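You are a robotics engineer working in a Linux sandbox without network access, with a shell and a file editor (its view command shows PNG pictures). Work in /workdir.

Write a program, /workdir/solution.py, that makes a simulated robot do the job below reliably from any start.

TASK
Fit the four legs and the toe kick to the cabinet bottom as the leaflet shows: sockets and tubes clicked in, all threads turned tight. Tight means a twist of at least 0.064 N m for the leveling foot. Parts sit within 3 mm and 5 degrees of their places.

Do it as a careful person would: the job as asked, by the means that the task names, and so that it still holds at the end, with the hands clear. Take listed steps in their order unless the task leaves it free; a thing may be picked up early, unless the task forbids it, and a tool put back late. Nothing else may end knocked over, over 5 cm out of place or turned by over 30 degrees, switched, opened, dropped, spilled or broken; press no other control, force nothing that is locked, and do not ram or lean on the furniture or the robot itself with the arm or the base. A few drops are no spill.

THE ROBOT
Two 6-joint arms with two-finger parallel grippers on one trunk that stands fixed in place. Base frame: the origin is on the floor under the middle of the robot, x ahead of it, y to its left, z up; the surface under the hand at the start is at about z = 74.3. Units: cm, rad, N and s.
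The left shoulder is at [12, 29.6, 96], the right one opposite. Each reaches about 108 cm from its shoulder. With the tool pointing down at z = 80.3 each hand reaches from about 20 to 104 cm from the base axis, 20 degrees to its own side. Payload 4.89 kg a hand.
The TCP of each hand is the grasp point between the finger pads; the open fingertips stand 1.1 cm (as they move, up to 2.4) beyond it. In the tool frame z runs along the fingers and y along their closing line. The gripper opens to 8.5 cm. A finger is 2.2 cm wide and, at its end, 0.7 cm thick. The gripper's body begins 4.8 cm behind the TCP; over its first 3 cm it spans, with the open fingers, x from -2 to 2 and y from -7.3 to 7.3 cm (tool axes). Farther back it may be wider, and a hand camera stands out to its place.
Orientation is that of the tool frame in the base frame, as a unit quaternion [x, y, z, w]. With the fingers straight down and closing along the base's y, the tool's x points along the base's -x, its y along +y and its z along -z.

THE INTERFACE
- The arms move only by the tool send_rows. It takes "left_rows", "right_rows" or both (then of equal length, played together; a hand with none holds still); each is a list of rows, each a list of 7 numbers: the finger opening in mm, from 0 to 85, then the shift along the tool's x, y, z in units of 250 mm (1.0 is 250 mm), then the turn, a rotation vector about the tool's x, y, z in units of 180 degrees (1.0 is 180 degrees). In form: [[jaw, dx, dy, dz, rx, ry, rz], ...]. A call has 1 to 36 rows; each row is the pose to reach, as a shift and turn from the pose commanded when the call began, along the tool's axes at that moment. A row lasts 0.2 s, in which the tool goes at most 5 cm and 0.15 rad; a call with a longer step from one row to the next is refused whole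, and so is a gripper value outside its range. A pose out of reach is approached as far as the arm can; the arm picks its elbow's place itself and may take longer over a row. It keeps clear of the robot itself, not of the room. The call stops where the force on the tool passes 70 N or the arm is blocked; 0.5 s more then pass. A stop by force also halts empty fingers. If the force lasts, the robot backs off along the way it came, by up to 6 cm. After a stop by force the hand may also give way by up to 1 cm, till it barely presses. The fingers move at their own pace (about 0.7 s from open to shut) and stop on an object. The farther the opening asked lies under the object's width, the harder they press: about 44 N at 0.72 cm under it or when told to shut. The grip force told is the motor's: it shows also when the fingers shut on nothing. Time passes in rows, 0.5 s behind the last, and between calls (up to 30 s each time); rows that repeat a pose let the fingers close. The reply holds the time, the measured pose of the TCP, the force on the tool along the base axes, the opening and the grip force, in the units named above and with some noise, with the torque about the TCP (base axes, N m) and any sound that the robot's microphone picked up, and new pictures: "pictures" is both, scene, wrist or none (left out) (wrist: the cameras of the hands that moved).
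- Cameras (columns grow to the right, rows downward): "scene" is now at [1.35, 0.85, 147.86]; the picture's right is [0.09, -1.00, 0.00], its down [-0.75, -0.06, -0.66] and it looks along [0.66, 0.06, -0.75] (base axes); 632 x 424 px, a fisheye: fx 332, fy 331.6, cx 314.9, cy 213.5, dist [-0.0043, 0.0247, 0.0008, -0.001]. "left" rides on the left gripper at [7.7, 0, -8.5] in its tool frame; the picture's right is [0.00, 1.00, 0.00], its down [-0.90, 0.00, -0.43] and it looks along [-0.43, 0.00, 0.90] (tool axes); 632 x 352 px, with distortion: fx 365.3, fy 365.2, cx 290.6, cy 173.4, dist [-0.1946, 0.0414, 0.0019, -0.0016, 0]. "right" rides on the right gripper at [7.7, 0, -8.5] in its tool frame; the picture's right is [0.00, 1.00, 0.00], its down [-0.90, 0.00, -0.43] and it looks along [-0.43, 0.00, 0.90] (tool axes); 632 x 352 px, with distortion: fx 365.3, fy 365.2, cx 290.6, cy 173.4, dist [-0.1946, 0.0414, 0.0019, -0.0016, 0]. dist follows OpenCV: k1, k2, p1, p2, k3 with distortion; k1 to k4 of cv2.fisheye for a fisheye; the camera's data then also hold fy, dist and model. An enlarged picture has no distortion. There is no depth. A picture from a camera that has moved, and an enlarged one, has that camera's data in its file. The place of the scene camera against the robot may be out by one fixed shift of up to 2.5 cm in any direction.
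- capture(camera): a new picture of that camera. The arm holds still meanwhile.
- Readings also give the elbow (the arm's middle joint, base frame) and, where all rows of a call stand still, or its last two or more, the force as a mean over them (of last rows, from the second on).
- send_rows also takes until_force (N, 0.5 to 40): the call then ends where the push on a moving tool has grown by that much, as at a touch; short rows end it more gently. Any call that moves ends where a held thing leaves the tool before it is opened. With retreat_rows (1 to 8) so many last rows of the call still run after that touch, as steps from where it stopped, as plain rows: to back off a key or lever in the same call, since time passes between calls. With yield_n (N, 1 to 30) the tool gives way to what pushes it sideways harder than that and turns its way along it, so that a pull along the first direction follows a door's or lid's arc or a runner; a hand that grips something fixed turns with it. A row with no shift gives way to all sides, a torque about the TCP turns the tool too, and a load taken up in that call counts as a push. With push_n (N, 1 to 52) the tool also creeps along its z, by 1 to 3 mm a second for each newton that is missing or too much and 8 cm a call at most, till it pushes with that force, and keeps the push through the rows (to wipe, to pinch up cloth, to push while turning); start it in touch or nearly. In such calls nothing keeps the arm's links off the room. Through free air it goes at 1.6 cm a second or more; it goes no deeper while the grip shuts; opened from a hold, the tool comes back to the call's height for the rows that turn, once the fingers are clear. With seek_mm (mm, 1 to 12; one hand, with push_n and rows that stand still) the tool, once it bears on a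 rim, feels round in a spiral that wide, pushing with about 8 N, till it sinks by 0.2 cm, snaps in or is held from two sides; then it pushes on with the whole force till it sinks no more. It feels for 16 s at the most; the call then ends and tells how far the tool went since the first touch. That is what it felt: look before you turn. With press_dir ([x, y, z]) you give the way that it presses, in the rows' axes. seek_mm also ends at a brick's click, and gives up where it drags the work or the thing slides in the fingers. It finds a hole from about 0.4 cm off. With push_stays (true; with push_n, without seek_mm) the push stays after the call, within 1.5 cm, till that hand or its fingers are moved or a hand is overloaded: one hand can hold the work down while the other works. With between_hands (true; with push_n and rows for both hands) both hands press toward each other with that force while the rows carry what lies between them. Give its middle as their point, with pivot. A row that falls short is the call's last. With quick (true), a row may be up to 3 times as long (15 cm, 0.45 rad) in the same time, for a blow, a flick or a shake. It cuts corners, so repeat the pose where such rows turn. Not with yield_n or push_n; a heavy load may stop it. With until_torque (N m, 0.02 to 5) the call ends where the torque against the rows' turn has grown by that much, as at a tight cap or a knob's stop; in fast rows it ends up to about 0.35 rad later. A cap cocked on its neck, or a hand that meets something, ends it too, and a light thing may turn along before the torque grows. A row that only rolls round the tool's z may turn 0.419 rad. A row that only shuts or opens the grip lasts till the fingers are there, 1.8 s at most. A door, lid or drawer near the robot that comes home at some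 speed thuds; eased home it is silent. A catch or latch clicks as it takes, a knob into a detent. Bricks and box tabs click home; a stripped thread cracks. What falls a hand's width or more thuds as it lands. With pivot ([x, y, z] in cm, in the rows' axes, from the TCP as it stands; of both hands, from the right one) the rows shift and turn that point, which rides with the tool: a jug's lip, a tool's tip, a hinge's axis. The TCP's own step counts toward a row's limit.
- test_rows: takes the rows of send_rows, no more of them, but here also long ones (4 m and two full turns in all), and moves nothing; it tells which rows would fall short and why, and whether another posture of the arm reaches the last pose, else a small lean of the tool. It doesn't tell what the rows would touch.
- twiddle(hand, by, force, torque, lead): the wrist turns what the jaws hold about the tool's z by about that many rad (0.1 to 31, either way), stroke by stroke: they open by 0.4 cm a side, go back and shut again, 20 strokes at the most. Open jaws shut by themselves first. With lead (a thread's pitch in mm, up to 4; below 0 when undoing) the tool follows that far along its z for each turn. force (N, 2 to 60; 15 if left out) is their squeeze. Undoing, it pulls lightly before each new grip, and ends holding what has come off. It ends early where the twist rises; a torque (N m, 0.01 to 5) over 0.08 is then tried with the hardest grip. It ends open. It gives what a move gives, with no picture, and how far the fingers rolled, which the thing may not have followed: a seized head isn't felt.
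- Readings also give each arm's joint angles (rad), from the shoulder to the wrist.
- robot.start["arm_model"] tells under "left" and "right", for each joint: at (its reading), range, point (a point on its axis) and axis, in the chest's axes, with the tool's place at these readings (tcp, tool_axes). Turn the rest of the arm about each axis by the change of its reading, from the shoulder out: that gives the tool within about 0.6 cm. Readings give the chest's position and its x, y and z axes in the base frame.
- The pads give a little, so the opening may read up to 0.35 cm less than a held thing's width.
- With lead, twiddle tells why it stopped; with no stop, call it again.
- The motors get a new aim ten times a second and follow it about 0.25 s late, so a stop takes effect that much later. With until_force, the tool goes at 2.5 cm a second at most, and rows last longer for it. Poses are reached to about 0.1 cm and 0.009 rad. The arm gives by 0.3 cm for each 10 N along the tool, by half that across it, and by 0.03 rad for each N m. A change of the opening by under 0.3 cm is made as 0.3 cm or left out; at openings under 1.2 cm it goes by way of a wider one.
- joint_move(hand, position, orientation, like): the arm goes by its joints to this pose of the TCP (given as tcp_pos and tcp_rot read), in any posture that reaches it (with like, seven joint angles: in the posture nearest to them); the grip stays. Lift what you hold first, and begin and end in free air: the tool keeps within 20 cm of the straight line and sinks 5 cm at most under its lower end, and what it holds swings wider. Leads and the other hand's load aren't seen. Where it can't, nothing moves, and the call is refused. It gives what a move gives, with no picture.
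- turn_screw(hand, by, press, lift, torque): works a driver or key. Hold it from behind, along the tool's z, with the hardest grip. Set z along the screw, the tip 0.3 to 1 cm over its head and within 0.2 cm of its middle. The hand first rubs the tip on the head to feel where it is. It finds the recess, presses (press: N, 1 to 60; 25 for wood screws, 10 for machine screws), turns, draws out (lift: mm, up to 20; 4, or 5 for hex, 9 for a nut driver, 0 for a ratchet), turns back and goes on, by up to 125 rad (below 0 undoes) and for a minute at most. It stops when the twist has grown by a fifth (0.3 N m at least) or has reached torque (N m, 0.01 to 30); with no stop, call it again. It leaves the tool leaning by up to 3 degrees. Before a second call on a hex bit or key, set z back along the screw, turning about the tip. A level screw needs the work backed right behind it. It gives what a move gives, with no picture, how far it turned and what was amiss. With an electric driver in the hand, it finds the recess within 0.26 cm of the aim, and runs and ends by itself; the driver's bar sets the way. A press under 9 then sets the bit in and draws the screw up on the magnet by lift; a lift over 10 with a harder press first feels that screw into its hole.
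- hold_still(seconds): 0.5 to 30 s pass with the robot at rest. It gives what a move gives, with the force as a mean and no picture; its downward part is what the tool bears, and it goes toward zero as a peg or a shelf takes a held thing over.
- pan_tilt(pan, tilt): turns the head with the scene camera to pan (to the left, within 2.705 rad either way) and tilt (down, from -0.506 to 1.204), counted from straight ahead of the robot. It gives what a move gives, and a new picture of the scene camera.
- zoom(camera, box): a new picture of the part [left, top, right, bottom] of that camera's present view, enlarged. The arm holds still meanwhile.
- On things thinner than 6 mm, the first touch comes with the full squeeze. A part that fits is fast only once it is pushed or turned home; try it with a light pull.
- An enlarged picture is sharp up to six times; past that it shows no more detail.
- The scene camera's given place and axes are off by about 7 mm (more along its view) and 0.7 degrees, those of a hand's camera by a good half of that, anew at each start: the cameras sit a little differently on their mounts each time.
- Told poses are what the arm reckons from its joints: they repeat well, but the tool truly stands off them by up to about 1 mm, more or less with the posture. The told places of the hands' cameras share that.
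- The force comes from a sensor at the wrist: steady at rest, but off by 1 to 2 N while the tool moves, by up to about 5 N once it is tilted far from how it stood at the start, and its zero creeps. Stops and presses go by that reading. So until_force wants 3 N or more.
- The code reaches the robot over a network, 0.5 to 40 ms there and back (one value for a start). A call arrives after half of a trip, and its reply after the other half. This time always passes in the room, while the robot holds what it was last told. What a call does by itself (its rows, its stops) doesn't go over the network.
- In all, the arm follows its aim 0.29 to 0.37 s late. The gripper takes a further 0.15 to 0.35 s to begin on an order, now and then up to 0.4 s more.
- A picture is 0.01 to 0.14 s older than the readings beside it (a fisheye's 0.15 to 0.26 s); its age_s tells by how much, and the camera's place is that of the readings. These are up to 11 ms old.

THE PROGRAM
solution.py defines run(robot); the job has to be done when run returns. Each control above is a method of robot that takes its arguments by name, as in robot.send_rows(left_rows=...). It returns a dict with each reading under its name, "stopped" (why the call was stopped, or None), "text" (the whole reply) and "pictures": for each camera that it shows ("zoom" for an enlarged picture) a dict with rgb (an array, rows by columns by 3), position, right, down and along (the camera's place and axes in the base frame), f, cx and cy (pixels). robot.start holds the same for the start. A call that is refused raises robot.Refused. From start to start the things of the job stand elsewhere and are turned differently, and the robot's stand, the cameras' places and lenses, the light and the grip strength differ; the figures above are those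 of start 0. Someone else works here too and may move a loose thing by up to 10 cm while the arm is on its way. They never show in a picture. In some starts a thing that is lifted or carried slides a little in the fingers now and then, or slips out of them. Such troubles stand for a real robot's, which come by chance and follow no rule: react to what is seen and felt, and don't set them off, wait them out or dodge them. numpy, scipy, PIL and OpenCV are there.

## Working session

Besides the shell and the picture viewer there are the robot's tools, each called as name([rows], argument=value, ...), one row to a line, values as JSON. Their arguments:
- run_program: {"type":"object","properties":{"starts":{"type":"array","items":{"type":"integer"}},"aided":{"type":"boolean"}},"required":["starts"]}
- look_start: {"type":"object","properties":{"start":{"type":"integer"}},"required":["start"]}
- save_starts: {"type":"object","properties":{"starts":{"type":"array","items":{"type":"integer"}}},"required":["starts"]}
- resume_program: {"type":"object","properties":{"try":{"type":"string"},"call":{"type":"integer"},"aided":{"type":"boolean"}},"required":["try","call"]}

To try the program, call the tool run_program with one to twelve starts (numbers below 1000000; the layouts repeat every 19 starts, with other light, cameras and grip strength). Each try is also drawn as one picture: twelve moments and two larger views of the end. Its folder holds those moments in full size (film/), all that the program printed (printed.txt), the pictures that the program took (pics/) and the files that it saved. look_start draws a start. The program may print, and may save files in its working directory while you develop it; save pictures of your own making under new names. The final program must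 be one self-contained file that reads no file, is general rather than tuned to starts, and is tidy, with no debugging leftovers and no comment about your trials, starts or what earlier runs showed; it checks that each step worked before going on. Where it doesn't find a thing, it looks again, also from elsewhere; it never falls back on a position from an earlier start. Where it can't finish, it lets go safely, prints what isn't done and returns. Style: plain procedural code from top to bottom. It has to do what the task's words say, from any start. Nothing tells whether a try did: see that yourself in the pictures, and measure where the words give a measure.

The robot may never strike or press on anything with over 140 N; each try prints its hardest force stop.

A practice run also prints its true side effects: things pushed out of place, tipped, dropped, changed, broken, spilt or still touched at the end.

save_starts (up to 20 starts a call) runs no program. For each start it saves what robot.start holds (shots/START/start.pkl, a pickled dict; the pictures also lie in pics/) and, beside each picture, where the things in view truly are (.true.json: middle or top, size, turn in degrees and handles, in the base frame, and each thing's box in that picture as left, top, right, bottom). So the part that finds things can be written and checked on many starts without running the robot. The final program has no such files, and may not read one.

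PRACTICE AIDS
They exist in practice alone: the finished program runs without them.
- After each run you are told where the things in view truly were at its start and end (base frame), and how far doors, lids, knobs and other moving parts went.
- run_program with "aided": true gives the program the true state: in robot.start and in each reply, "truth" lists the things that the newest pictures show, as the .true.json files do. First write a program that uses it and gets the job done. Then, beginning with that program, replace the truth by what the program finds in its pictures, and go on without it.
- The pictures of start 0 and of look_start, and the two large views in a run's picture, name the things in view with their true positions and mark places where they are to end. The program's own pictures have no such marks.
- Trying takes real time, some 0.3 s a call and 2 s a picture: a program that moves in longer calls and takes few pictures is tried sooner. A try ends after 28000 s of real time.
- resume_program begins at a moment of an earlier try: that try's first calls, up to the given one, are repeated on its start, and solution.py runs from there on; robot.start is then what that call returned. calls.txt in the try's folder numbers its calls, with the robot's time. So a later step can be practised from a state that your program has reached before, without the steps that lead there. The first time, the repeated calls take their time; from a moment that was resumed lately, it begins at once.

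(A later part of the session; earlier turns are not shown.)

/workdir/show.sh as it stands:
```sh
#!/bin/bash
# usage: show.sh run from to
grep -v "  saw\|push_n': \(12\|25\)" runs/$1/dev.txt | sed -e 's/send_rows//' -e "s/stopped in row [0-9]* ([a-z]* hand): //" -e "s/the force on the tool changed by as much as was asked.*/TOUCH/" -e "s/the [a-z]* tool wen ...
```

```bash
cd /workdir && ./show.sh 014_start0 0 200 | cut -c1-190
```

```text
[2 t1235] panel share 0.56 moved [-0.05 0.02 -0. ] -0.0068 [70.97 0.78 75.24] err[0.17 0.08 0.04] tilt0/0 yaw-4.2/-94.0
[2 t1235] clip 0.01616972253367853
[4 t1238] panel share 0.60 moved [-0.05 0. -0.01] 0.0017 [70.92 0.78 75.23] err[0.12 0.08 0.03] tilt0/0 yaw-4.1/-94.0
[4 t1238] clip 0.051289994005089136
[8 t1250] r {'until_force': 7} [ 80.95 -31.42 83.32] F [0.3, -0.2, 1.1] T [0.06, 0.04, -0.01] w 4.02 []
[9 t1252] picked [ 80.96 -31.42 83.32] w 1.21
[12 t1261] ===== 0.12 0 0
[14 t1266] r {'until_force': 6} [61.24 1.52 87.75] F [0.4, -0.4, -0.3] T [0.08, 0.07, -0.03] w 1.21 ["TOUCH
[15 t1266] down height 2.82 [([61.7, 1.4, 83.9], -94.0, 0), ([70.8, 0.7, 75.2], -94.0, 0)]
[16 t1274] r {'push_n': 8, 'seek_mm': 3} [61.05 1.57 84.91] F [-0.2, -0.3, -0.9] T [0.04, -0.02, -0.03] w 1.21 ['went: [-0.15, 0.03, -2.82]', 'SANK']
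[17 t1274] seek height -0.02 [([61.5, 1.4, 81.1], -94.0, 0), ([70.8, 0.7, 75.2], -94.0, 0)]
[18 t1277] r {'until_force': 10} [61.08 1.57 88.8 ] F [0.4, -0.5, -1.6] T [0.12, 0.06, -0.05] w 1.21 []
[19 t1277] in hand 0.725 [ 0.11 -0.05 -0.08] [-0. 0. -0.] [61.08 1.57 85. ] err[-0.42 0.17 0. ] tilt0/0 yaw-4.1/-94.0
[19 t1277] panel share 0.41 moved [ 0.01 0.02 -0. ] 0.0004 [70.94 0.8 75.23] err[0.14 0.1 0.03] tilt0/0 yaw-4.1/-94.0
[19 t1277] ===== -0.12 0 0
[21 t1283] r {'until_force': 6} [60.97 1.56 85.03] F [0.0, -0.6, -1.1] T [0.14, -0.02, -0.03] w 1.21 []
[22 t1285] r {'until_force': 6} [61.01 1.54 84.92] F [-0.5, -0.5, -1.3] T [0.17, -0.07, -0.02] w 1.21 ["TOUCH
[23 t1285] down height -0.01 [([61.5, 1.4, 81.1], -94.0, 0), ([70.8, 0.7, 75.2], -94.0, 0)]
[24 t1288] r {'until_force': 10} [61.02 1.55 88.82] F [0.3, 0.3, -2.1] T [0.02, 0.04, -0.05] w 1.21 []
[25 t1288] in hand 0.70625 [ 0.05 -0.08 -0.06] [-0. 0. -0.] [61.02 1.55 85.02] err[-0.48 0.15 0.02] tilt0/0 yaw-4.1/-94.0
[25 t1288] panel share 0.40 moved [-0.01 -0.01 -0. ] 0.0003 [70.93 0.79 75.23] err[0.13 0.09 0.03] tilt0/0 yaw-4.0/-94.0
[25 t1288] ===== 0 0.45 0
[29 t1297] r {'until_force': 6} [61.08 1.93 84.91] F [-0.4, -0.1, 0.4] T [0.12, 0.04, -0.13] w 1.21 []
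[30 t1298] r {'until_force': 6} [61.07 1.9 84.91] F [-0.1, 0.0, -0.4] T [0.06, 0.02, -0.07] w 1.21 ["TOUCH
[31 t1298] down height -0.02 [([61.5, 1.7, 81.1], -94.0, 0), ([70.8, 0.7, 75.2], -94.0, 0)]
[32 t1302] r {'until_force': 10} [61.08 1.89 88.76] F [-0.2, -0.1, -1.7] T [0.07, 0.0, -0.05] w 1.21 []
[33 t1302] in hand 0.70625 [ 0.11 -0.03 -0.06] [ 0. 0. -0.] [61.08 1.88 84.96] err[-0.42 0.18 -0.04] tilt0/0 yaw-3.7/-94.0
[33 t1302] panel share 0.42 moved [ 0.01 0.01 -0. ] -0.0003 [70.94 0.8 75.23] err[0.14 0.1 0.03] tilt0/0 yaw-4.1/-94.0
[33 t1302] ===== 0.25 0 0
[35 t1305] r {'until_force': 6} [61.33 1.53 87.75] F [-0.4, 0.0, -1.0] T [0.1, 0.07, 0.05] w 1.21 ["TOUCH
[36 t1305] down height 2.82 [([61.7, 1.4, 83.9], -94.0, 0), ([70.8, 0.7, 75.2], -94.0, 0)]
[37 t1313] r {'push_n': 8, 'seek_mm': 3} [61.02 1.31 87.18] F [0.0, 0.2, -1.2] T [0.03, 0.0, -0.03] w 1.21 ['went: [-0.29, -0.22, -0.52]', 'SANK']
[38 t1313] seek height 2.25 [([61.5, 1.3, 83.4], -95.0, 3), ([70.8, 0.7, 75.2], -94.0, 0)]
[39 t1314] r {'until_force': 8} [61.04 1.26 86.72] F [-0.1, 0.4, 0.1] T [0.14, -0.04, -0.04] w 1.21 ["TOUCH
[40 t1314] down2 height 1.79 [([61.5, 1.3, 82.9], -95.0, 6), ([70.8, 0.7, 75.2], -94.0, 0)]
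[41 t1317] r {'until_force': 10} [61.05 1.37 88.73] F [0.8, -0.1, -1.9] T [0.05, 0.11, -0.04] w 1.21 []
[42 t1317] in hand 0.64375 [-0.02 0.39 -0.04] [ 0.07 0.01 -0. ] [61.08 1.45 84.93] err[-0.42 0.05 0.03] tilt1/5 yaw-4.9/-95.0
[42 t1317] panel share 0.40 moved [ 0. -0.01 -0. ] -0.0000 [70.94 0.79 75.23] err[0.14 0.09 0.03] tilt0/0 yaw-4.1/-94.0
[42 t1317] ===== -0.25 0 0
[46 t1325] r {'until_force': 6} [60.96 1.48 84.92] F [0.2, 2.0, 2.4] T [-0.4, 0.02, -0.01] w 1.21 []
[47 t1326] r {'until_force': 6} [60.94 1.48 84.87] F [-0.4, 0.6, 4.9] T [-0.21, 0.17, -0.04] w 1.21 []
[48 t1326] down height -0.06 [([61.4, 1.3, 81.1], -94.0, 0), ([70.8, 0.7, 75.2], -94.0, 0)]
[49 t1330] r {'until_force': 10} [60.89 1.44 88.56] F [0.7, -0.2, -1.6] T [0.08, 0.09, -0.04] w 1.21 []
[50 t1330] in hand 0.6875 [ 0.08 0. -0.03] [0.01 0. 0. ] [60.91 1.42 84.76] err[-0.49 0.12 -0.04] tilt0/0 yaw-4.1/-94.0
[50 t1330] panel share 0.40 moved [-0.01 0.01 -0. ] 0.0000 [70.93 0.8 75.23] err[0.13 0.1 0.03] tilt0/0 yaw-4.1/-94.0
[50 t1330] ===== 0 0 0.02
[54 t1336] r {'until_force': 6} [61.07 1.5 87.64] F [0.1, -0.4, -0.5] T [0.02, 0.04, -0.03] w 1.21 ["TOUCH
[55 t1336] down height 2.71 [([61.5, 1.3, 83.9], -93.0, 0), ([70.8, 0.7, 75.2], -94.0, 0)]
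[56 t1339] r {'push_n': 8, 'seek_mm': 3} [61.03 1.67 86.65] F [0.5, -0.5, -0.6] T [0.11, 0.02, -0.03] w 1.21 ['went: [-0.07, 0.13, -0.83]', 'SANK']
[57 t1339] seek height 1.73 [([61.5, 1.2, 82.9], -94.0, 6), ([70.8, 0.7, 75.2], -94.0, 0)]
[58 t1340] r {'until_force': 8} [61.01 1.7 86.61] F [0.2, -0.5, -0.2] T [0.01, 0.0, -0.01] w 1.21 ["TOUCH
[59 t1340] down2 height 1.69 [([61.5, 1.3, 82.9], -94.0, 6), ([70.8, 0.7, 75.2], -94.0, 0)]
[60 t1343] r {'until_force': 10} [61.09 1.66 88.76] F [0.6, -0.6, -1.6] T [0.14, 0.09, -0.03] w 1.21 []
[61 t1343] in hand 0.64375 [ 0.07 -0.37 0.06] [-0.05 -0. 0. ] [61.12 1.47 84.97] err[-0.48 0.27 -0.13] tilt3/6 yaw-3.6/-94.0
[61 t1343] panel share 0.43 moved [ 0.03 -0.01 -0. ] 0.0006 [70.96 0.78 75.23] err[0.16 0.08 0.03] tilt0/0 yaw-4.0/-94.0
[61 t1343] ===== 0.15 -0.3 -0.015
[65 t1349] r {'until_force': 6} [61.28 1.12 87.85] F [-1.9, 0.0, -0.8] T [0.14, 0.17, 0.2] w 1.21 ["TOUCH
[66 t1349] down height 2.92 [([61.7, 1.0, 84.1], -94.0, 0), ([70.8, 0.7, 75.2], -94.0, 0)]
[67 t1356] r {'push_n': 8, 'seek_mm': 3} [60.43 1.25 84.84] F [-0.7, 0.0, -0.4] T [0.02, 0.01, 0.0] w 1.21 ['went: [-0.81, 0.07, -2.85]', 'SANK']
[68 t1356] seek height -0.08 [([61.0, 1.1, 81.1], -92.0, 1), ([70.8, 0.7, 75.2], -94.0, 0)]
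[69 t1360] r {'until_force': 10} [60.49 1.23 88.78] F [0.4, -0.9, -2.1] T [0.18, 0.04, -0.04] w 1.21 []
[70 t1360] in hand 0.65 [0.09 0.01 0.03] [ 0.01 0. -0. ] [60.6 1.17 84.98] err[-0.5 0.17 -0.12] tilt2/1 yaw-2.4/-92.0
[70 t1360] panel share 0.39 moved [-0.02 0.01 -0. ] -0.0005 [70.94 0.8 75.23] err[0.14 0.1 0.03] tilt0/0 yaw-4.1/-94.0
[71 t1363] r {'until_force': 6} [60.65 1.51 86.95] F [-1.9, 0.1, -1.2] T [0.11, 0.12, 0.15] w 1.21 ["TOUCH
[71 t1363] let go at [-10.17 0.67 2.03]
[73 t1369] PRINT END calls 73 time 1369.2 cpu 2 fitted 14
```

```bash
cd /workdir && ls && wc -l src/*.py && cat src/p1.py src/p2.py
```

```text
base0.py
build.py
cal0.py
cal1.py
dev.py
devwrap.py
e1.py
e2.py
e3.py
e4.py
e5.py
e6.py
e7.py
lib.py
lib6.py
mont.py
ov.py
pics
rep.py
runs
shots
show.sh
solution.py
src
start0
t1.py
t10.py
t11.py
t12.py
t2.py
t3.py
t4.py
t5.py
t6.py
t7.py
t8.py
t9.py
tmp
v1.py
v2.py
v3.py
x1.py
  198 src/p1.py
  416 src/p2.py
  283 src/p3.py
  314 src/p4.py
  225 src/p5.py
   88 src/p6.py
   41 src/p7.py
 1565 total
"""Fit four legs and the toe kick to the cabinet bottom, in the leaflet's order.

Units are cm, rad and N. A pose is a 4 x 4 matrix in the base frame.
"""
import itertools
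import math

import cv2
import numpy as np
from scipy.optimize import least_squares
from scipy.spatial.transform import Rotation

PI = math.pi
X, Y, Z = np.eye(3)
HANDS = ("left", "right")
SIDE = {"left": 1, "right": -1}


class Failed(Exception):
    """A step did not work."""


# ---------------------------------------------------------------- poses

def turn(axis, angle):
    """Rotation matrix about a unit axis; one for each angle if several are given."""
    return Rotation.from_rotvec(np.multiply.outer(angle, axis)).as_matrix()


def pose(position=(0, 0, 0), rotation=np.eye(3)):
    position, rotation = np.asarray(position, float), np.asarray(rotation, float)
    result = np.zeros(np.broadcast_shapes(position.shape[:-1], rotation.shape[:-2]) + (4, 4))
    result[..., :3, :3], result[..., :3, 3], result[..., 3, 3] = rotation, position, 1
    return result


def inverse(frame):
    return np.linalg.inv(frame)


def apply(frame, points):
    return np.asarray(points, float) @ frame[:3, :3].T + frame[:3, 3]


def shifted(frame, shift):
    return pose(frame[..., :3, 3] + shift, frame[..., :3, :3])


def turned(frame, rotation, point):
    """The frame turned about a point of the base frame."""
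    return pose(point - rotation @ point, rotation) @ frame


def rotation_vector(rotation):
    return Rotation.from_matrix(rotation).as_rotvec()


def yaw_of(frame):
    return math.atan2(frame[1, 0], frame[0, 0])


def wrapped(angle, period=2 * PI):
    return (angle + period / 2) % period - period / 2


def length(vector):
    return np.linalg.norm(vector, axis=-1)


def unit(vector):
    return vector / np.maximum(length(vector), 1e-9)[..., None]


def circle_angles(count):
    return np.arange(count) * 2 * PI / count


def levelling(up):
    """The shortest rotation that brings a direction onto the vertical."""
    axis = np.cross(up, Z)
    return turn(unit(axis) if length(axis) > 1e-6 else Y, math.atan2(length(axis), up[2]))


# ---------------------------------------------------------------- the parts

def cylinder(radius, *levels, at=(0, 0), sides=32):
    return np.array([[at[0] + radius * math.cos(a), at[1] + radius * math.sin(a), z]
                     for z in levels for a in circle_angles(sides)])


def block(xs, ys, zs):
    return np.array(list(itertools.product(xs, ys, zs)), float)


def rounded(points, radius):
    directions = unit(np.array([d for d in itertools.product((-1, 0, 1), repeat=3) if any(d)], float))
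    return (points[:, None] + radius * directions).reshape(-1, 3)


def leaning(degrees):
    return np.array([math.sin(math.radians(degrees)), 0, math.cos(math.radians(degrees))])


# The panel's frame lies in the middle of its top, with x pointing away from FRONT.
LEGS = [(9.2, -9.8), (9.2, 9.8), (-5.2, -9.8), (-5.2, 9.8)]
FRONT_LEGS = LEGS[2:]
PEGS = list(itertools.product((-1.6, 1.6), repeat=2))
HOLES = np.array([[x + a, y + b, 0] for x, y in LEGS for a, b in PEGS])
HOLDER_HOLES = list(itertools.product((-4.1, 4.1), repeat=2))
PANEL_HEIGHT = 2.1
HOLDER_HEIGHT = 2.5
BOARD_AHEAD = 4.63

# Weights of red, green and blue by which a surface stands out from what lies around it.
DARK, PALE, BLUE = (-1.2, 0, 1), (-1, 0, 1.2), (-1, 0, 1)
BRIGHT, DIM = (0.5, 0.5, 0), (-0.5, -0.5, 0)

# Each shape is a set of convex pieces with its origin at the bottom of its axis.
SHAPE = {
    "socket": [rounded(block((-2.45, 2.45), (-2.45, 2.45), (1.15, 1.35)), 0.25),
               np.vstack([cylinder(2.0, 1.6, 3.4), cylinder(1.9, 3.5)])]
    + [cylinder(0.37, 0, 0.9, at=peg, sides=8) for peg in PEGS],
    "tube": [cylinder(1.7, 1.8, 8.6), cylinder(1.3, 0, 1.8)],
    "clip": [cylinder(2.15, 0, 1.8), block((-3.4, -2.1), (-0.25, 0.25), (0, 1.5)),
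             np.vstack([block((-3.75, -3.4), (-0.8, 0.8), (0, 1.5)), block((-3.75, -3.4), (-0.25, 0.25), [2.3])])],
    "foot": [np.vstack([cylinder(2.52, 2.1, 3.3), cylinder(2.37, 3.45)]),
             np.vstack([cylinder(0.9, 0.2, 2.1), cylinder(0.7, 0)])],
    "board": [block((-0.6, 0.6), np.linspace(-14, 14, 15), (0, 10))],
    "panel": [block((-14, 14), (-15, 15), [0])],
    "holder": [block((-6.65, 6.65), (-6.65, 6.65), (-HOLDER_HEIGHT, 0))],
}
VERTICES = {kind: np.vstack(pieces) for kind, pieces in SHAPE.items()}
MIDDLE = {kind: (points.min(0) + points.max(0)) / 2 * Z for kind, points in VERTICES.items()}
BRACKETS = [block((0.6, 1.6), (y - 1.3, y + 1.3), (2.2, 4.9)) for y in (-9.8, 9.8)]

# Outlines to look for: pieces, their colour, and the direction they must be seen from.
OUTLINES = {
    "socket": [(SHAPE["socket"], DARK, None), ([cylinder(1.33, 3.33)], DIM, Z)],
    "tube": [(SHAPE["tube"], DARK, None)],
    "clip": [(SHAPE["clip"], BLUE, None)],
    "foot": [(SHAPE["foot"], PALE, None), ([cylinder(1.9, 3.45)], DIM, Z), ([cylinder(1.2, 3.45)], BRIGHT, Z)],
    "board": [([block((-0.6, 0.6), (-14, 14), [10])], BRIGHT, Z)],
    "panel": [(SHAPE["panel"], BRIGHT, Z), ([cylinder(0.4, 0, at=hole, sides=12) for hole in HOLES], DIM, Z)],
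    "holder": [(SHAPE["holder"], BRIGHT, Z), ([cylinder(1.07, 0, at=hole) for hole in HOLDER_HOLES], DIM, Z)],
}

# The ways a part can lie: its direction that then points up, the number and range of its
# headings, and a handicap for the ways that are unusual.
RESTS = {
    "socket": [(Z, 6, PI / 2, 0), (-Z, 6, PI / 2, 0.08), (leaning(110), 16, 2 * PI, 0.08)],
    "tube": [(X, 24, 2 * PI, 0), (Z, 1, 0, 0.1), (-Z, 1, 0, 0.1)],
    "clip": [(Z, 24, 2 * PI, 0), (leaning(175), 24, 2 * PI, 0.05), (Y, 16, 2 * PI, 0.08)],
    "foot": [(Z, 1, 0, 0), (leaning(25), 12, 2 * PI, 0.05), (leaning(49), 16, 2 * PI, 0), (X, 16, 2 * PI, 0),
             (-Z, 1, 0, 0.1)],
}
PARTS = ("socket", "tube", "clip", "foot")

# Height of a fitted part's origin over the panel.
SEATED = {"socket": -0.9, "tube": 0.8, "clip": 2.6, "foot": 7.45}
# The same where it first meets the part that takes it.
MOUTH = {"socket": 0.0, "tube": 2.6, "clip": 9.4, "foot": 9.4}
# How far it then sinks in without force.
FREE_WAY = {"socket": 0.8, "tube": 1.45, "clip": 1.5, "foot": 0.65}


def middle_of(kind, frame):
    return apply(frame, MIDDLE[kind])


def bottom_of(kind, frame):
    return apply(frame, VERTICES[kind])[:, 2].min()


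def resting(kind, rotation, point, level):
    """The pose of a thing that lies on a level with its middle over a point."""
    position = np.array([point[0], point[1], 0]) - rotation @ MIDDLE[kind]
    position[2] = level - (VERTICES[kind] @ rotation[2]).min()
    return pose(position, rotation)


def fingertip(width):
    """How far the fingertips stand beyond the TCP at an opening."""
    return 1.07 + 0.95 * (math.sqrt(5.715 ** 2 - (width / 2 - 0.49) ** 2) - 4.304)


def finger_pieces(width):
    """Both fingers as convex pieces in the tool frame."""
    tip, half = fingertip(width), width / 2
    finger = [np.vstack([block((-1.1, 1.1), (half, half + 0.7), [tip]),
                         block((-1.1, 1.1), (half, half + 1.3), (tip - 1.8, tip - 3.8))]),
              np.vstack([block((-1.4, 1.4), (half, half + 1.4), [tip - 3.8]),
                         block((-1.8, 1.8), (half + 0.3, half + 3.0), [tip - 5.8])])]
    return [piece * [1, side, 1] for piece in finger for side in (-1, 1)]


# ---------------------------------------------------------------- what is known

state = {}


# ---------------------------------------------------------------- pictures

def camera_pose(view):
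    return pose(view["position"], np.array([view["right"], view["down"], view["along"]]).T)


def make_picture(view, camera, mount=np.eye(4)):
    """An undistorted picture with its corrected camera pose; mount corrects the told one."""
    rgb = cv2.GaussianBlur(view["rgb"].astype(np.float32), (0, 0), 0.7)
    light, told = cv2.GaussianBlur(view["rgb"].astype(np.float32) ** 2, (0, 0), 0.7), camera_pose(view)
    return {"camera": camera, "rgb": rgb, "told": told, "pose": told @ mount, "f": view["f"],
            "centre": np.array([view["cx"], view["cy"]]), "light": light, "glow": 2 * cv2.GaussianBlur(light, (0, 0), 5) + 1200,
            "hidden": np.zeros(rgb.shape[:2], bool)}


def project(picture, points):
    local = apply(inverse(picture["pose"]), points)
    return local[..., :2] / np.maximum(local[..., 2:], 0.5) * picture["f"] + picture["centre"]


def depth_of(picture, points):
    return (points - picture["pose"][:3, 3]) @ picture["pose"][:3, 2]


def on_level(picture, pixels, level):
    """Where the rays through pixels meet a horizontal plane."""
    flat = (np.asarray(pixels, float) - picture["centre"]) / picture["f"]
    rays = flat @ picture["pose"][:3, :2].T + picture["pose"][:3, 2]
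    eye = picture["pose"][:3, 3]
    return eye + rays * ((level - eye[2]) / np.minimum(rays[..., 2:], -1e-3))


def sample(image, pixels, outside=0):
    pixels = np.atleast_2d(pixels).astype(np.float32)
    grid = pixels.reshape(len(pixels), -1, 2)
    values = cv2.remap(np.asarray(image, np.float32), grid, None, cv2.INTER_LINEAR, borderValue=(outside,) * 3)
    return values.reshape(pixels.shape[:-1] + image.shape[2:])


def drawn(outlines, shape):
    mask = np.zeros(shape, np.uint8)
    for pixels in outlines:
        cv2.fillConvexPoly(mask, cv2.convexHull(np.round(pixels * 8).astype(np.int32)), 1, shift=3)
    return mask


def silhouette(picture, pieces, frame):
    return drawn([project(picture, apply(frame, piece)) for piece in pieces], picture["hidden"].shape)


def round_kernel(radius):
    size = 2 * int(max(round(radius), 1)) + 1
    return cv2.getStructuringElement(cv2.MORPH_ELLIPSE, (size, size))


def hide(picture, pieces, frame, margin=0.15):
    """The same picture with a known thing in the foreground masked."""
    scale = picture["f"] / max(depth_of(picture, frame[:3, 3]), 8)
    mask = cv2.dilate(silhouette(picture, pieces, frame), round_kernel(margin * scale))
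    return dict(picture, hidden=picture["hidden"] | (mask > 0))


def colour_masks(picture):
    """Grey, blue and light wooden areas, told apart from the prevailing wood colour."""
    if "masks" not in picture:
        red, green, blue = np.moveaxis(np.log(cv2.GaussianBlur(picture["rgb"], (0, 0), 1.0) + 6), 2, 0)
        free = ~picture["hidden"]
        cold, verdant = blue - red, green - (red + blue) / 2
        cold, verdant = cold - np.percentile(cold[free], 35), verdant - np.median(verdant[free])
        wood = (cold < 0.14) & free
        light = np.exp(green - np.percentile(green[wood], 30))
        picture["masks"] = {"grey": (cold > 0.15) & (cold < 0.65) & (verdant < 0.1),
                            "blue": (cold > 0.6) & (verdant < 0.15), "light": light}
    return picture["masks"]


# ---------------------------------------------------------------- fitting outlines

def outline_samples(picture, pieces, frame):
    """Points on the visible outline of convex pieces, their pixels and outward directions."""
    points, steps = [], []
    for piece in pieces:
        corners = apply(frame, piece)
        order = cv2.convexHull(project(picture, corners).astype(np.float32), returnPoints=False).ravel()
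        ring = corners[np.append(order, order[0])]
        run = np.append(0, np.cumsum(length(np.diff(ring, axis=0))))
        spacing = max(0.2, run[-1] / 160)
        marks = np.arange(spacing / 2, run[-1], spacing)
        edge = np.searchsorted(run, marks) - 1
        step = unit(ring[edge + 1] - ring[edge])
        points.append(ring[edge] + step * (marks - run[edge])[:, None])
        steps.append(step)
    points, steps = np.vstack(points), np.vstack(steps)
    pixels = project(picture, points)
    outward = unit(project(picture, points + 0.05 * steps) - pixels)[:, ::-1] * [1, -1]
    own = silhouette(picture, pieces, frame)
    keep = (depth_of(picture, points) > 4) & (sample(own, pixels + 2 * outward) < 0.5)
    for side in (-4, 0, 4):
        keep &= sample(picture["hidden"], pixels + side * outward, outside=1) < 0.01
    return points[keep], pixels[keep], outward[keep]


def edge_matches(picture, outline, frame, search):
    """For each outline point, the plane through the camera and the edge found near it."""
    pieces, colour, facing = outline
    eye = picture["pose"][:3, 3]
    if facing is not None and unit(eye - apply(frame, pieces[0].mean(0))) @ frame[:3, :3] @ facing < 0.25:
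        return None
    points, pixels, outward = outline_samples(picture, pieces, frame)
    if len(points) < 3:
        return None
    scale = picture["f"] / depth_of(picture, points)
    reach = np.maximum(search * scale, 3)[:, None]
    offsets = np.arange(-int(reach.max()) - 2, int(reach.max()) + 3)
    probes = pixels[:, None] + offsets[:, None] * outward[:, None]
    profile, glow = sample(picture["light"], probes, outside=np.nan), sample(picture["glow"], probes[:, 1:-1], outside=1)
    profile[sample(picture["hidden"], probes) > 0] = np.nan
    fall = np.nan_to_num((profile[:, :-2] - profile[:, 2:]) / glow @ colour).clip(0)
    offsets = offsets[1:-1]
    best = (fall * np.exp(-0.7 * (offsets / reach) ** 2) * (abs(offsets) <= reach)).argmax(1).clip(1, len(offsets) - 2)
    before, peak, after = (fall[np.arange(len(points)), best + k] for k in (-1, 0, 1))
    offset = offsets[best] + (0.5 * (after - before) / np.maximum(2 * peak - before - after, 1e-3)).clip(-1, 1)
    tangent = ((pixels + offset[:, None] * outward - picture["centre"]) * outward).sum(1) / picture["f"]
    normals = unit(np.c_[outward, -tangent]) @ picture["pose"][:3, :3].T
    gaps = ((eye - points) * normals).sum(1)
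    trust = ((peak - 0.02) / 0.06).clip(0, 1) * (peak / np.percentile(peak + 1e-3, 60)).clip(0, 1)
    return np.c_[points, normals, gaps, trust, (peak > 0.04) & (abs(offset) < np.maximum(0.07 * scale, 1))]


def fit(outlines, frame, pictures, spread, pivot, search=0.6, axes=np.eye(3)):
    """Move a pose till its outlines lie on edges; also gives the share of points that do.

    spread holds how far the pose may be off: three shifts and three turns about the axes.
    """
    stiffness = np.diag(1 / np.square(spread))
    moved = np.zeros(6)
    while True:
        matches = [edge_matches(picture, outline, frame, search) for picture in pictures for outline in outlines]
        matches = [match for match in matches if match is not None]
        if sum(map(len, matches)) < 15:
            return frame, 0.0
        points, normals, gaps, trust, hits = np.split(np.vstack(matches), [3, 6, 7, 8], axis=1)
        if search < 0.1:
            return frame, float(hits.mean())
        gaps, trust, step = gaps.ravel(), trust.ravel(), np.zeros(6)
        slopes = np.hstack([normals @ axes, np.cross(points - pivot, normals) @ axes])
        for softness in (0.5, 0.3, 0.2):
            weights = trust / (1 + ((gaps - slopes @ step) / (softness * search)) ** 2) / 0.06 ** 2
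            step = np.linalg.solve(slopes.T * weights @ slopes + stiffness, slopes.T @ (weights * gaps) - stiffness @ moved)
        frame = shifted(turned(frame, Rotation.from_rotvec(axes @ step[3:]).as_matrix(), pivot), axes @ step[:3])
        pivot, moved, search = pivot + axes @ step[:3], moved + step, search * 0.72


def fit_part(kind, frame, picture, rise=0.02, lean=0.005, search=0.6):
    """Refine a part's pose; rise and lean tell how far it may leave its level."""
    return fit(OUTLINES[kind], frame, [picture], [1, 1, rise, lean, lean, 0.5], middle_of(kind, frame), search)


# ---------------------------------------------------------------- finding things

def guesses(picture, kind, evidence, point, level, stray):
    """For each way a thing can lie, the poses near a point whose shape covers the evidence best.

    The evidence is 1 where a pixel has the thing's colour, -1 where not and 0 where it is hidden.
    """
    size = length(VERTICES[kind] - MIDDLE[kind]).max()
    scale = picture["f"] / depth_of(picture, point)
    inner, step = 26, size * scale / 18
    outer = inner + int(stray * scale / step) + 1
    pixel = project(picture, point)
    grid = np.stack(np.meshgrid(*[np.arange(-outer, outer + 1)] * 2), -1)
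    patch = sample(evidence, pixel + grid * step)
    found = []
    for up, count, period, rarity in RESTS[kind]:
        scored = []
        for heading in np.arange(count) * period / count:
            frame = resting(kind, turn(Z, heading) @ levelling(up), point, level)
            middle = middle_of(kind, frame)
            shape = drawn([(project(picture, apply(frame, piece)) - project(picture, middle)) / step + inner
                           for piece in SHAPE[kind]], (2 * inner + 1,) * 2).astype(np.float32)
            rim = cv2.dilate(shape, round_kernel(2)) - shape
            scores = cv2.matchTemplate(patch, 0.6 * shape / shape.sum() - 0.4 * rim / rim.sum(), cv2.TM_CCORR)
            _, score, _, corner = cv2.minMaxLoc(scores)
            place = on_level(picture, pixel + (np.array(corner) + inner - outer) * step, middle[2])
            scored.append((score, rarity, kind, shifted(frame, place - middle)))
        scored.sort(key=lambda guess: -guess[0])
        found += [(score - rarity - 0.06 * rank, *rest) for rank, (score, *rest) in enumerate(scored[:3])]
    return found


def filled(mask, largest):
    """The mask with its holes closed, up to an area."""
    mask = mask.astype(np.uint8)
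    for contour in cv2.findContours(mask, cv2.RETR_LIST, cv2.CHAIN_APPROX_SIMPLE)[0]:
        if cv2.contourArea(contour) < largest:
            cv2.drawContours(mask, [contour], 0, 1, -1)
    return mask > 0


def share_in_sight(picture, kind, frame):
    shape = silhouette(picture, SHAPE[kind], frame) > 0
    framed = sample(np.ones_like(shape), project(picture, apply(frame, VERTICES[kind]))) > 0
    return framed.mean() * (1 - picture["hidden"][shape].mean()) if shape.any() else 0.0


def cover(picture, kind, frame, evidence):
    """How much of a silhouette has the right colour, and how much of its surroundings has not."""
    shape = silhouette(picture, SHAPE[kind], frame)
    scale = picture["f"] / depth_of(picture, middle_of(kind, frame))
    rim = cv2.dilate(shape, round_kernel(0.6 * scale)) > cv2.dilate(shape, round_kernel(0.15 * scale))
    inside, outside = evidence[shape > 0], evidence[rim]
    return (inside > 0).sum() / max((inside != 0).sum(), 1), (outside < 0).sum() / max((outside != 0).sum(), 1)


def part_evidence(picture, colour):
    scale = picture["f"] / (picture["pose"][2, 3] - state["table"])
    mask = filled(colour_masks(picture)[colour] & ~picture["hidden"], 12 * scale ** 2)
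    return np.where(picture["hidden"], 0, 2 * mask - 1).astype(np.float32)


def find_parts(picture):
    """All loose parts that a picture shows on the table around the panel."""
    ground = on_level(picture, np.stack(np.indices(picture["hidden"].shape)[::-1], -1), state["table"] + 1.7)
    scales = picture["f"] / depth_of(picture, ground)
    region = within_work_area(ground) & ~drawn([project(picture, wall) for wall in state["walls"]], scales.shape).astype(bool)
    found, taken = [], np.zeros(scales.shape, bool)
    for colour in ("blue", "grey"):
        evidence = part_evidence(picture, colour) * ~taken
        untried = (evidence > 0) & region
        for _ in range(20):
            thickness = cv2.distanceTransform(np.pad(untried, 1).astype(np.uint8), cv2.DIST_L2, 3)[1:-1, 1:-1] / scales
            seed = np.unravel_index(thickness.argmax(), thickness.shape)
            if thickness[seed] < 0.75:
                break
            core = length(ground - ground[seed]) < thickness[seed] + 0.5
            light = np.percentile(colour_masks(picture)["light"][core & untried], 85)
            kinds = ["clip"] if colour == "blue" else ["foot"] * int(light > 0.95) + ["socket", "tube"] * int(light < 1.2)
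            part = best_part(picture, kinds, evidence, seed[::-1])
            untried &= ~core
            if part:
                found.append(part)
                taken |= cv2.dilate(silhouette(picture, SHAPE[part["kind"]], part["pose"]), round_kernel(0.1 * scales[seed])) > 0
                untried &= ~taken
                evidence[taken] = 0
    return found


def within_work_area(points):
    offset = points - state["panel"][:3, 3]
    return (offset[..., 0] > -23) & (offset[..., 0] < 42) & (abs(offset[..., 1]) < 64)


def levels_near(point):
    """The heights at which a part may lie near a point."""
    x, y, _ = abs(apply(inverse(state["panel"]), point))
    levels = [state["table"]] * int(x > 12 or y > 13) + [state["table"] + PANEL_HEIGHT] * int(x < 15 and y < 16)
    if state["holder"] is not None and abs(apply(inverse(state["holder"]), point)[:2]).max() < 7.5:
        levels += [state["table"] + HOLDER_HEIGHT - 1.5, state["table"] + HOLDER_HEIGHT]
    return levels


def best_part(picture, kinds, evidence, pixel):
    """The part, if any, that explains the coloured area around a pixel."""
    candidates = []
    for level in levels_near(on_level(picture, pixel, state["table"] + 3)):
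        point = on_level(picture, pixel, level + 1.7)
        for kind in kinds:
            candidates += guesses(picture, kind, evidence, point, level, 3.5 if kind == "tube" else 2)

    def rated(kind, rarity, frame, edges):
        inside, clear = cover(picture, kind, frame, evidence)
        markings = share_on_edges(OUTLINES[kind][1:], frame, picture)
        score = (0.6 * edges + 0.4 * clear) * inside + 0.25 * max(markings - 0.5, 0) - rarity
        return {"kind": kind, "pose": frame, "rarity": rarity, "sight": share_in_sight(picture, kind, frame),
                "score": score if clear > 0.55 else 0, "failures": 0}

    candidates = sorted((guess for guess in candidates if guess[0] > 0.2), key=lambda guess: -guess[0])
    parts = [rated(kind, rarity, *fit_part(kind, frame, picture)) for _, rarity, kind, frame in candidates[:16]]
    if not parts:
        return None
    best = max(parts, key=lambda part: part["score"])
    rise = 0.5 if depth_of(picture, best["pose"][:3, 3]) < 35 else 0.1
    propped = rated(best["kind"], best["rarity"] + 0.1, *fit_part(best["kind"], best["pose"], picture, rise, 0.3))
    if propped["score"] > best["score"] and bottom_of(best["kind"], propped["pose"]) > state["table"] - 0.2:
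        best = propped
    return best if best["score"] > 0.5 and best["sight"] > 0.4 else None


def find_walls(picture):
    """The leaflet and labelled cartons: large grey faces, each with a block of room behind it."""
    scale = picture["f"] / depth_of(picture, state["panel"][:3, 3] + 25 * X)
    faces = filled(colour_masks(picture)["grey"], 150 * scale ** 2).astype(np.uint8)
    faces = cv2.morphologyEx(faces, cv2.MORPH_OPEN, np.ones((int(3 * scale), int(11 * scale))))
    eye, walls = picture["pose"][:3, 3], []
    for contour in cv2.findContours(faces, cv2.RETR_EXTERNAL, cv2.CHAIN_APPROX_SIMPLE)[0]:
        corners = cv2.approxPolyDP(cv2.convexHull(contour), 1.2 * scale, True)[:, 0].astype(float)
        steps = np.roll(corners, -1, 0) - corners
        bottom = steps[:, 0].argmin()
        left, right = on_level(picture, [corners[bottom] + steps[bottom], corners[bottom]], state["table"])
        middle, along = (left + right) / 2, unit(right - left)
        behind = np.cross(Z, along)
        if not within_work_area(middle - 8 * X) or length(right - left) < 10 or behind[0] < 0.7:
            continue
        crest = on_level(picture, corners[corners[:, 1].argmin()], state["table"])
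        height = (eye[2] - state["table"]) * (1 - (middle - eye) @ behind / ((crest - eye) @ behind))
        rim = 2 if height < 15 else 0
        half = length(right - left) / 2 + 1 + rim
        walls.append(middle + block((-half, half), (-rim, 18), (0, height + 1 + 2 * rim)) @ np.array([along, behind, Z]))
    return walls


def flat_guesses(picture, kind, level, centre, radius, cell=0.3):
    """Poses, best first, at which the picture shows the bright top of a panel, holder or board."""
    top = OUTLINES[kind][0][0][0]
    half_x, half_y = np.round(top.max(0)[:2] / cell).astype(int)
    count = int(radius / cell) + max(half_x, half_y)
    grid = np.stack([*np.meshgrid(*[np.arange(-count, count + 1) * cell] * 2), np.zeros((2 * count + 1,) * 2)], -1)
    near = length(grid) < radius
    brightness = np.where(picture["hidden"], np.nan, np.log(picture["rgb"] + 10) @ np.float32(BRIGHT))
    found = []
    for heading in np.arange(0, PI, 0.05):
        frame = pose([centre[0], centre[1], level], turn(Z, heading))
        plan = sample(brightness, project(picture, apply(frame, grid)), outside=np.nan)
        score = 0
        for axis, half, span in ((1, half_x, half_y), (0, half_y, half_x)):
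            rise = np.nan_to_num(np.roll(plan, -1, axis) - np.roll(plan, 1, axis))
            across, along = ((1, 3), (1, 2 * span + 1)) if axis else ((3, 1), (2 * span + 1, 1))
            for side in (-1, 1):
                edge = (-side * rise / (0.08 if kind == "board" else 0.25)).clip(-1, 1)
                edge = cv2.dilate(edge, np.ones(across)) if half > 5 else edge
                score = score + np.roll(cv2.blur(edge, along), -side * half, axis) * span / (2 * half_x + 2 * half_y)
        score = np.where(near, score, 0)
        for _ in range(3):
            peak = np.unravel_index(score.argmax(), score.shape)
            found.append((score[peak], frame @ pose(grid[peak] - top[:, 2].max() * Z)))
            score[length(grid - grid[peak]) < 4] = 0
    distinct = []
    for _, frame in sorted(found, key=lambda guess: -guess[0]):
        if all(length(frame[:3, 3] - other[:3, 3]) > 4 for other in distinct):
            distinct.append(frame)
    return distinct[:4]


def fit_flat(outlines, frame, picture, search=0.6, rise=0.01):
    return fit(outlines, frame, [picture], [2, 2, rise, 1e-4, 1e-4, 0.1], frame[:3, 3], search)


def share_on_edges(outlines, frame, picture):
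    return fit(outlines, frame, [picture], [1] * 6, frame[:3, 3], 0.09)[1]


def find_flat(picture, kind, outlines, level, centre, radius, rise=0.01):
    """The panel, holder or board near a point; None if it is not seen."""
    best, best_share = None, 0.4
    for guess in flat_guesses(picture, kind, level, centre, radius):
        for half_turns in (0, 1):
            frame, _ = fit_flat(outlines, guess @ pose(rotation=turn(Z, half_turns * PI)), picture, 0.9, rise)
            share = min(share_on_edges(some, frame, picture) for some in (outlines[:1], outlines[1:] or outlines))
            if share > best_share:
                best, best_share = frame, share
    return best


def hole_spots(picture, panel):
    """Pixels of the middles of small dark spots."""
    radius = 0.4 * picture["f"] / depth_of(picture, panel[:3, 3])
    red = picture["rgb"][..., 0]
    shade = red / np.maximum(cv2.GaussianBlur(cv2.morphologyEx(red, cv2.MORPH_CLOSE, round_kernel(2.5 * radius)), (0, 0), 3), 1)
    count, labels, boxes, _ = cv2.connectedComponentsWithStats((shade < 0.72).astype(np.uint8))
    spots = []
    for label in range(1, count):
        _, _, width, height, area = boxes[label]
        if 0.25 < area / (PI * radius ** 2) < 3 and area > 0.55 * width * height:
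            rows, columns = np.nonzero(cv2.dilate((labels == label).astype(np.uint8), np.ones((3, 3))))
            if not picture["hidden"][rows, columns].any() and 0 < rows.min() and rows.max() < len(red) - 1:
                spots.append(np.average([columns, rows], 1, ((0.9 - shade[rows, columns]) / 0.35).clip(1e-3, 1)))
    return np.reshape(spots, (-1, 2))


def matched_holes(picture, panel):
    """The panel's holes that a picture shows, and their pixels."""
    spots = hole_spots(picture, panel)
    gaps = on_level(picture, spots, panel[2, 3])[:, None] - apply(panel, HOLES)
    shifts = gaps[length(gaps) < 7]
    if len(shifts) == 0:
        return HOLES[:0], spots[:0]
    shift = max(shifts, key=lambda shift: (1 - length(gaps - shift).min(0) / 1.2).clip(0).sum())
    spot, hole = np.nonzero(length(gaps - shift) < 0.9)
    return HOLES[hole], spots[spot]


def calibrate(pictures, panel, panel_spread, mount_spread):
    """A camera's true mount and the panel's pose, from the holes in several pictures."""
    matches = [(picture, *matched_holes(picture, panel)) for picture in pictures]
    matches = [match for match in matches if len(match[1]) > 8]
    if len(matches) < 0.6 * len(pictures):
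        raise Failed("too few of the panel's holes are in sight")

    def unpack(values):
        mount = pose(values[:3], Rotation.from_rotvec(values[3:6]).as_matrix())
        return mount, shifted(panel, values[6:9]) @ pose(rotation=turn(Z, values[9]))

    def misses(values):
        mount, frame = unpack(values)
        return np.concatenate([(project(dict(picture, pose=picture["told"] @ mount), apply(frame, holes)) - spots).ravel()
                               for picture, holes, spots in matches])

    spread = np.concatenate([mount_spread, panel_spread])
    values = np.zeros(10)
    for loss in ("linear", "soft_l1"):
        values = least_squares(lambda values: np.append(misses(values) / 0.4, values / spread), values, loss=loss).x
    if np.median(abs(misses(values))) > 0.6:
        raise Failed("the panel's holes don't agree between the pictures")
    return unpack(values)
```

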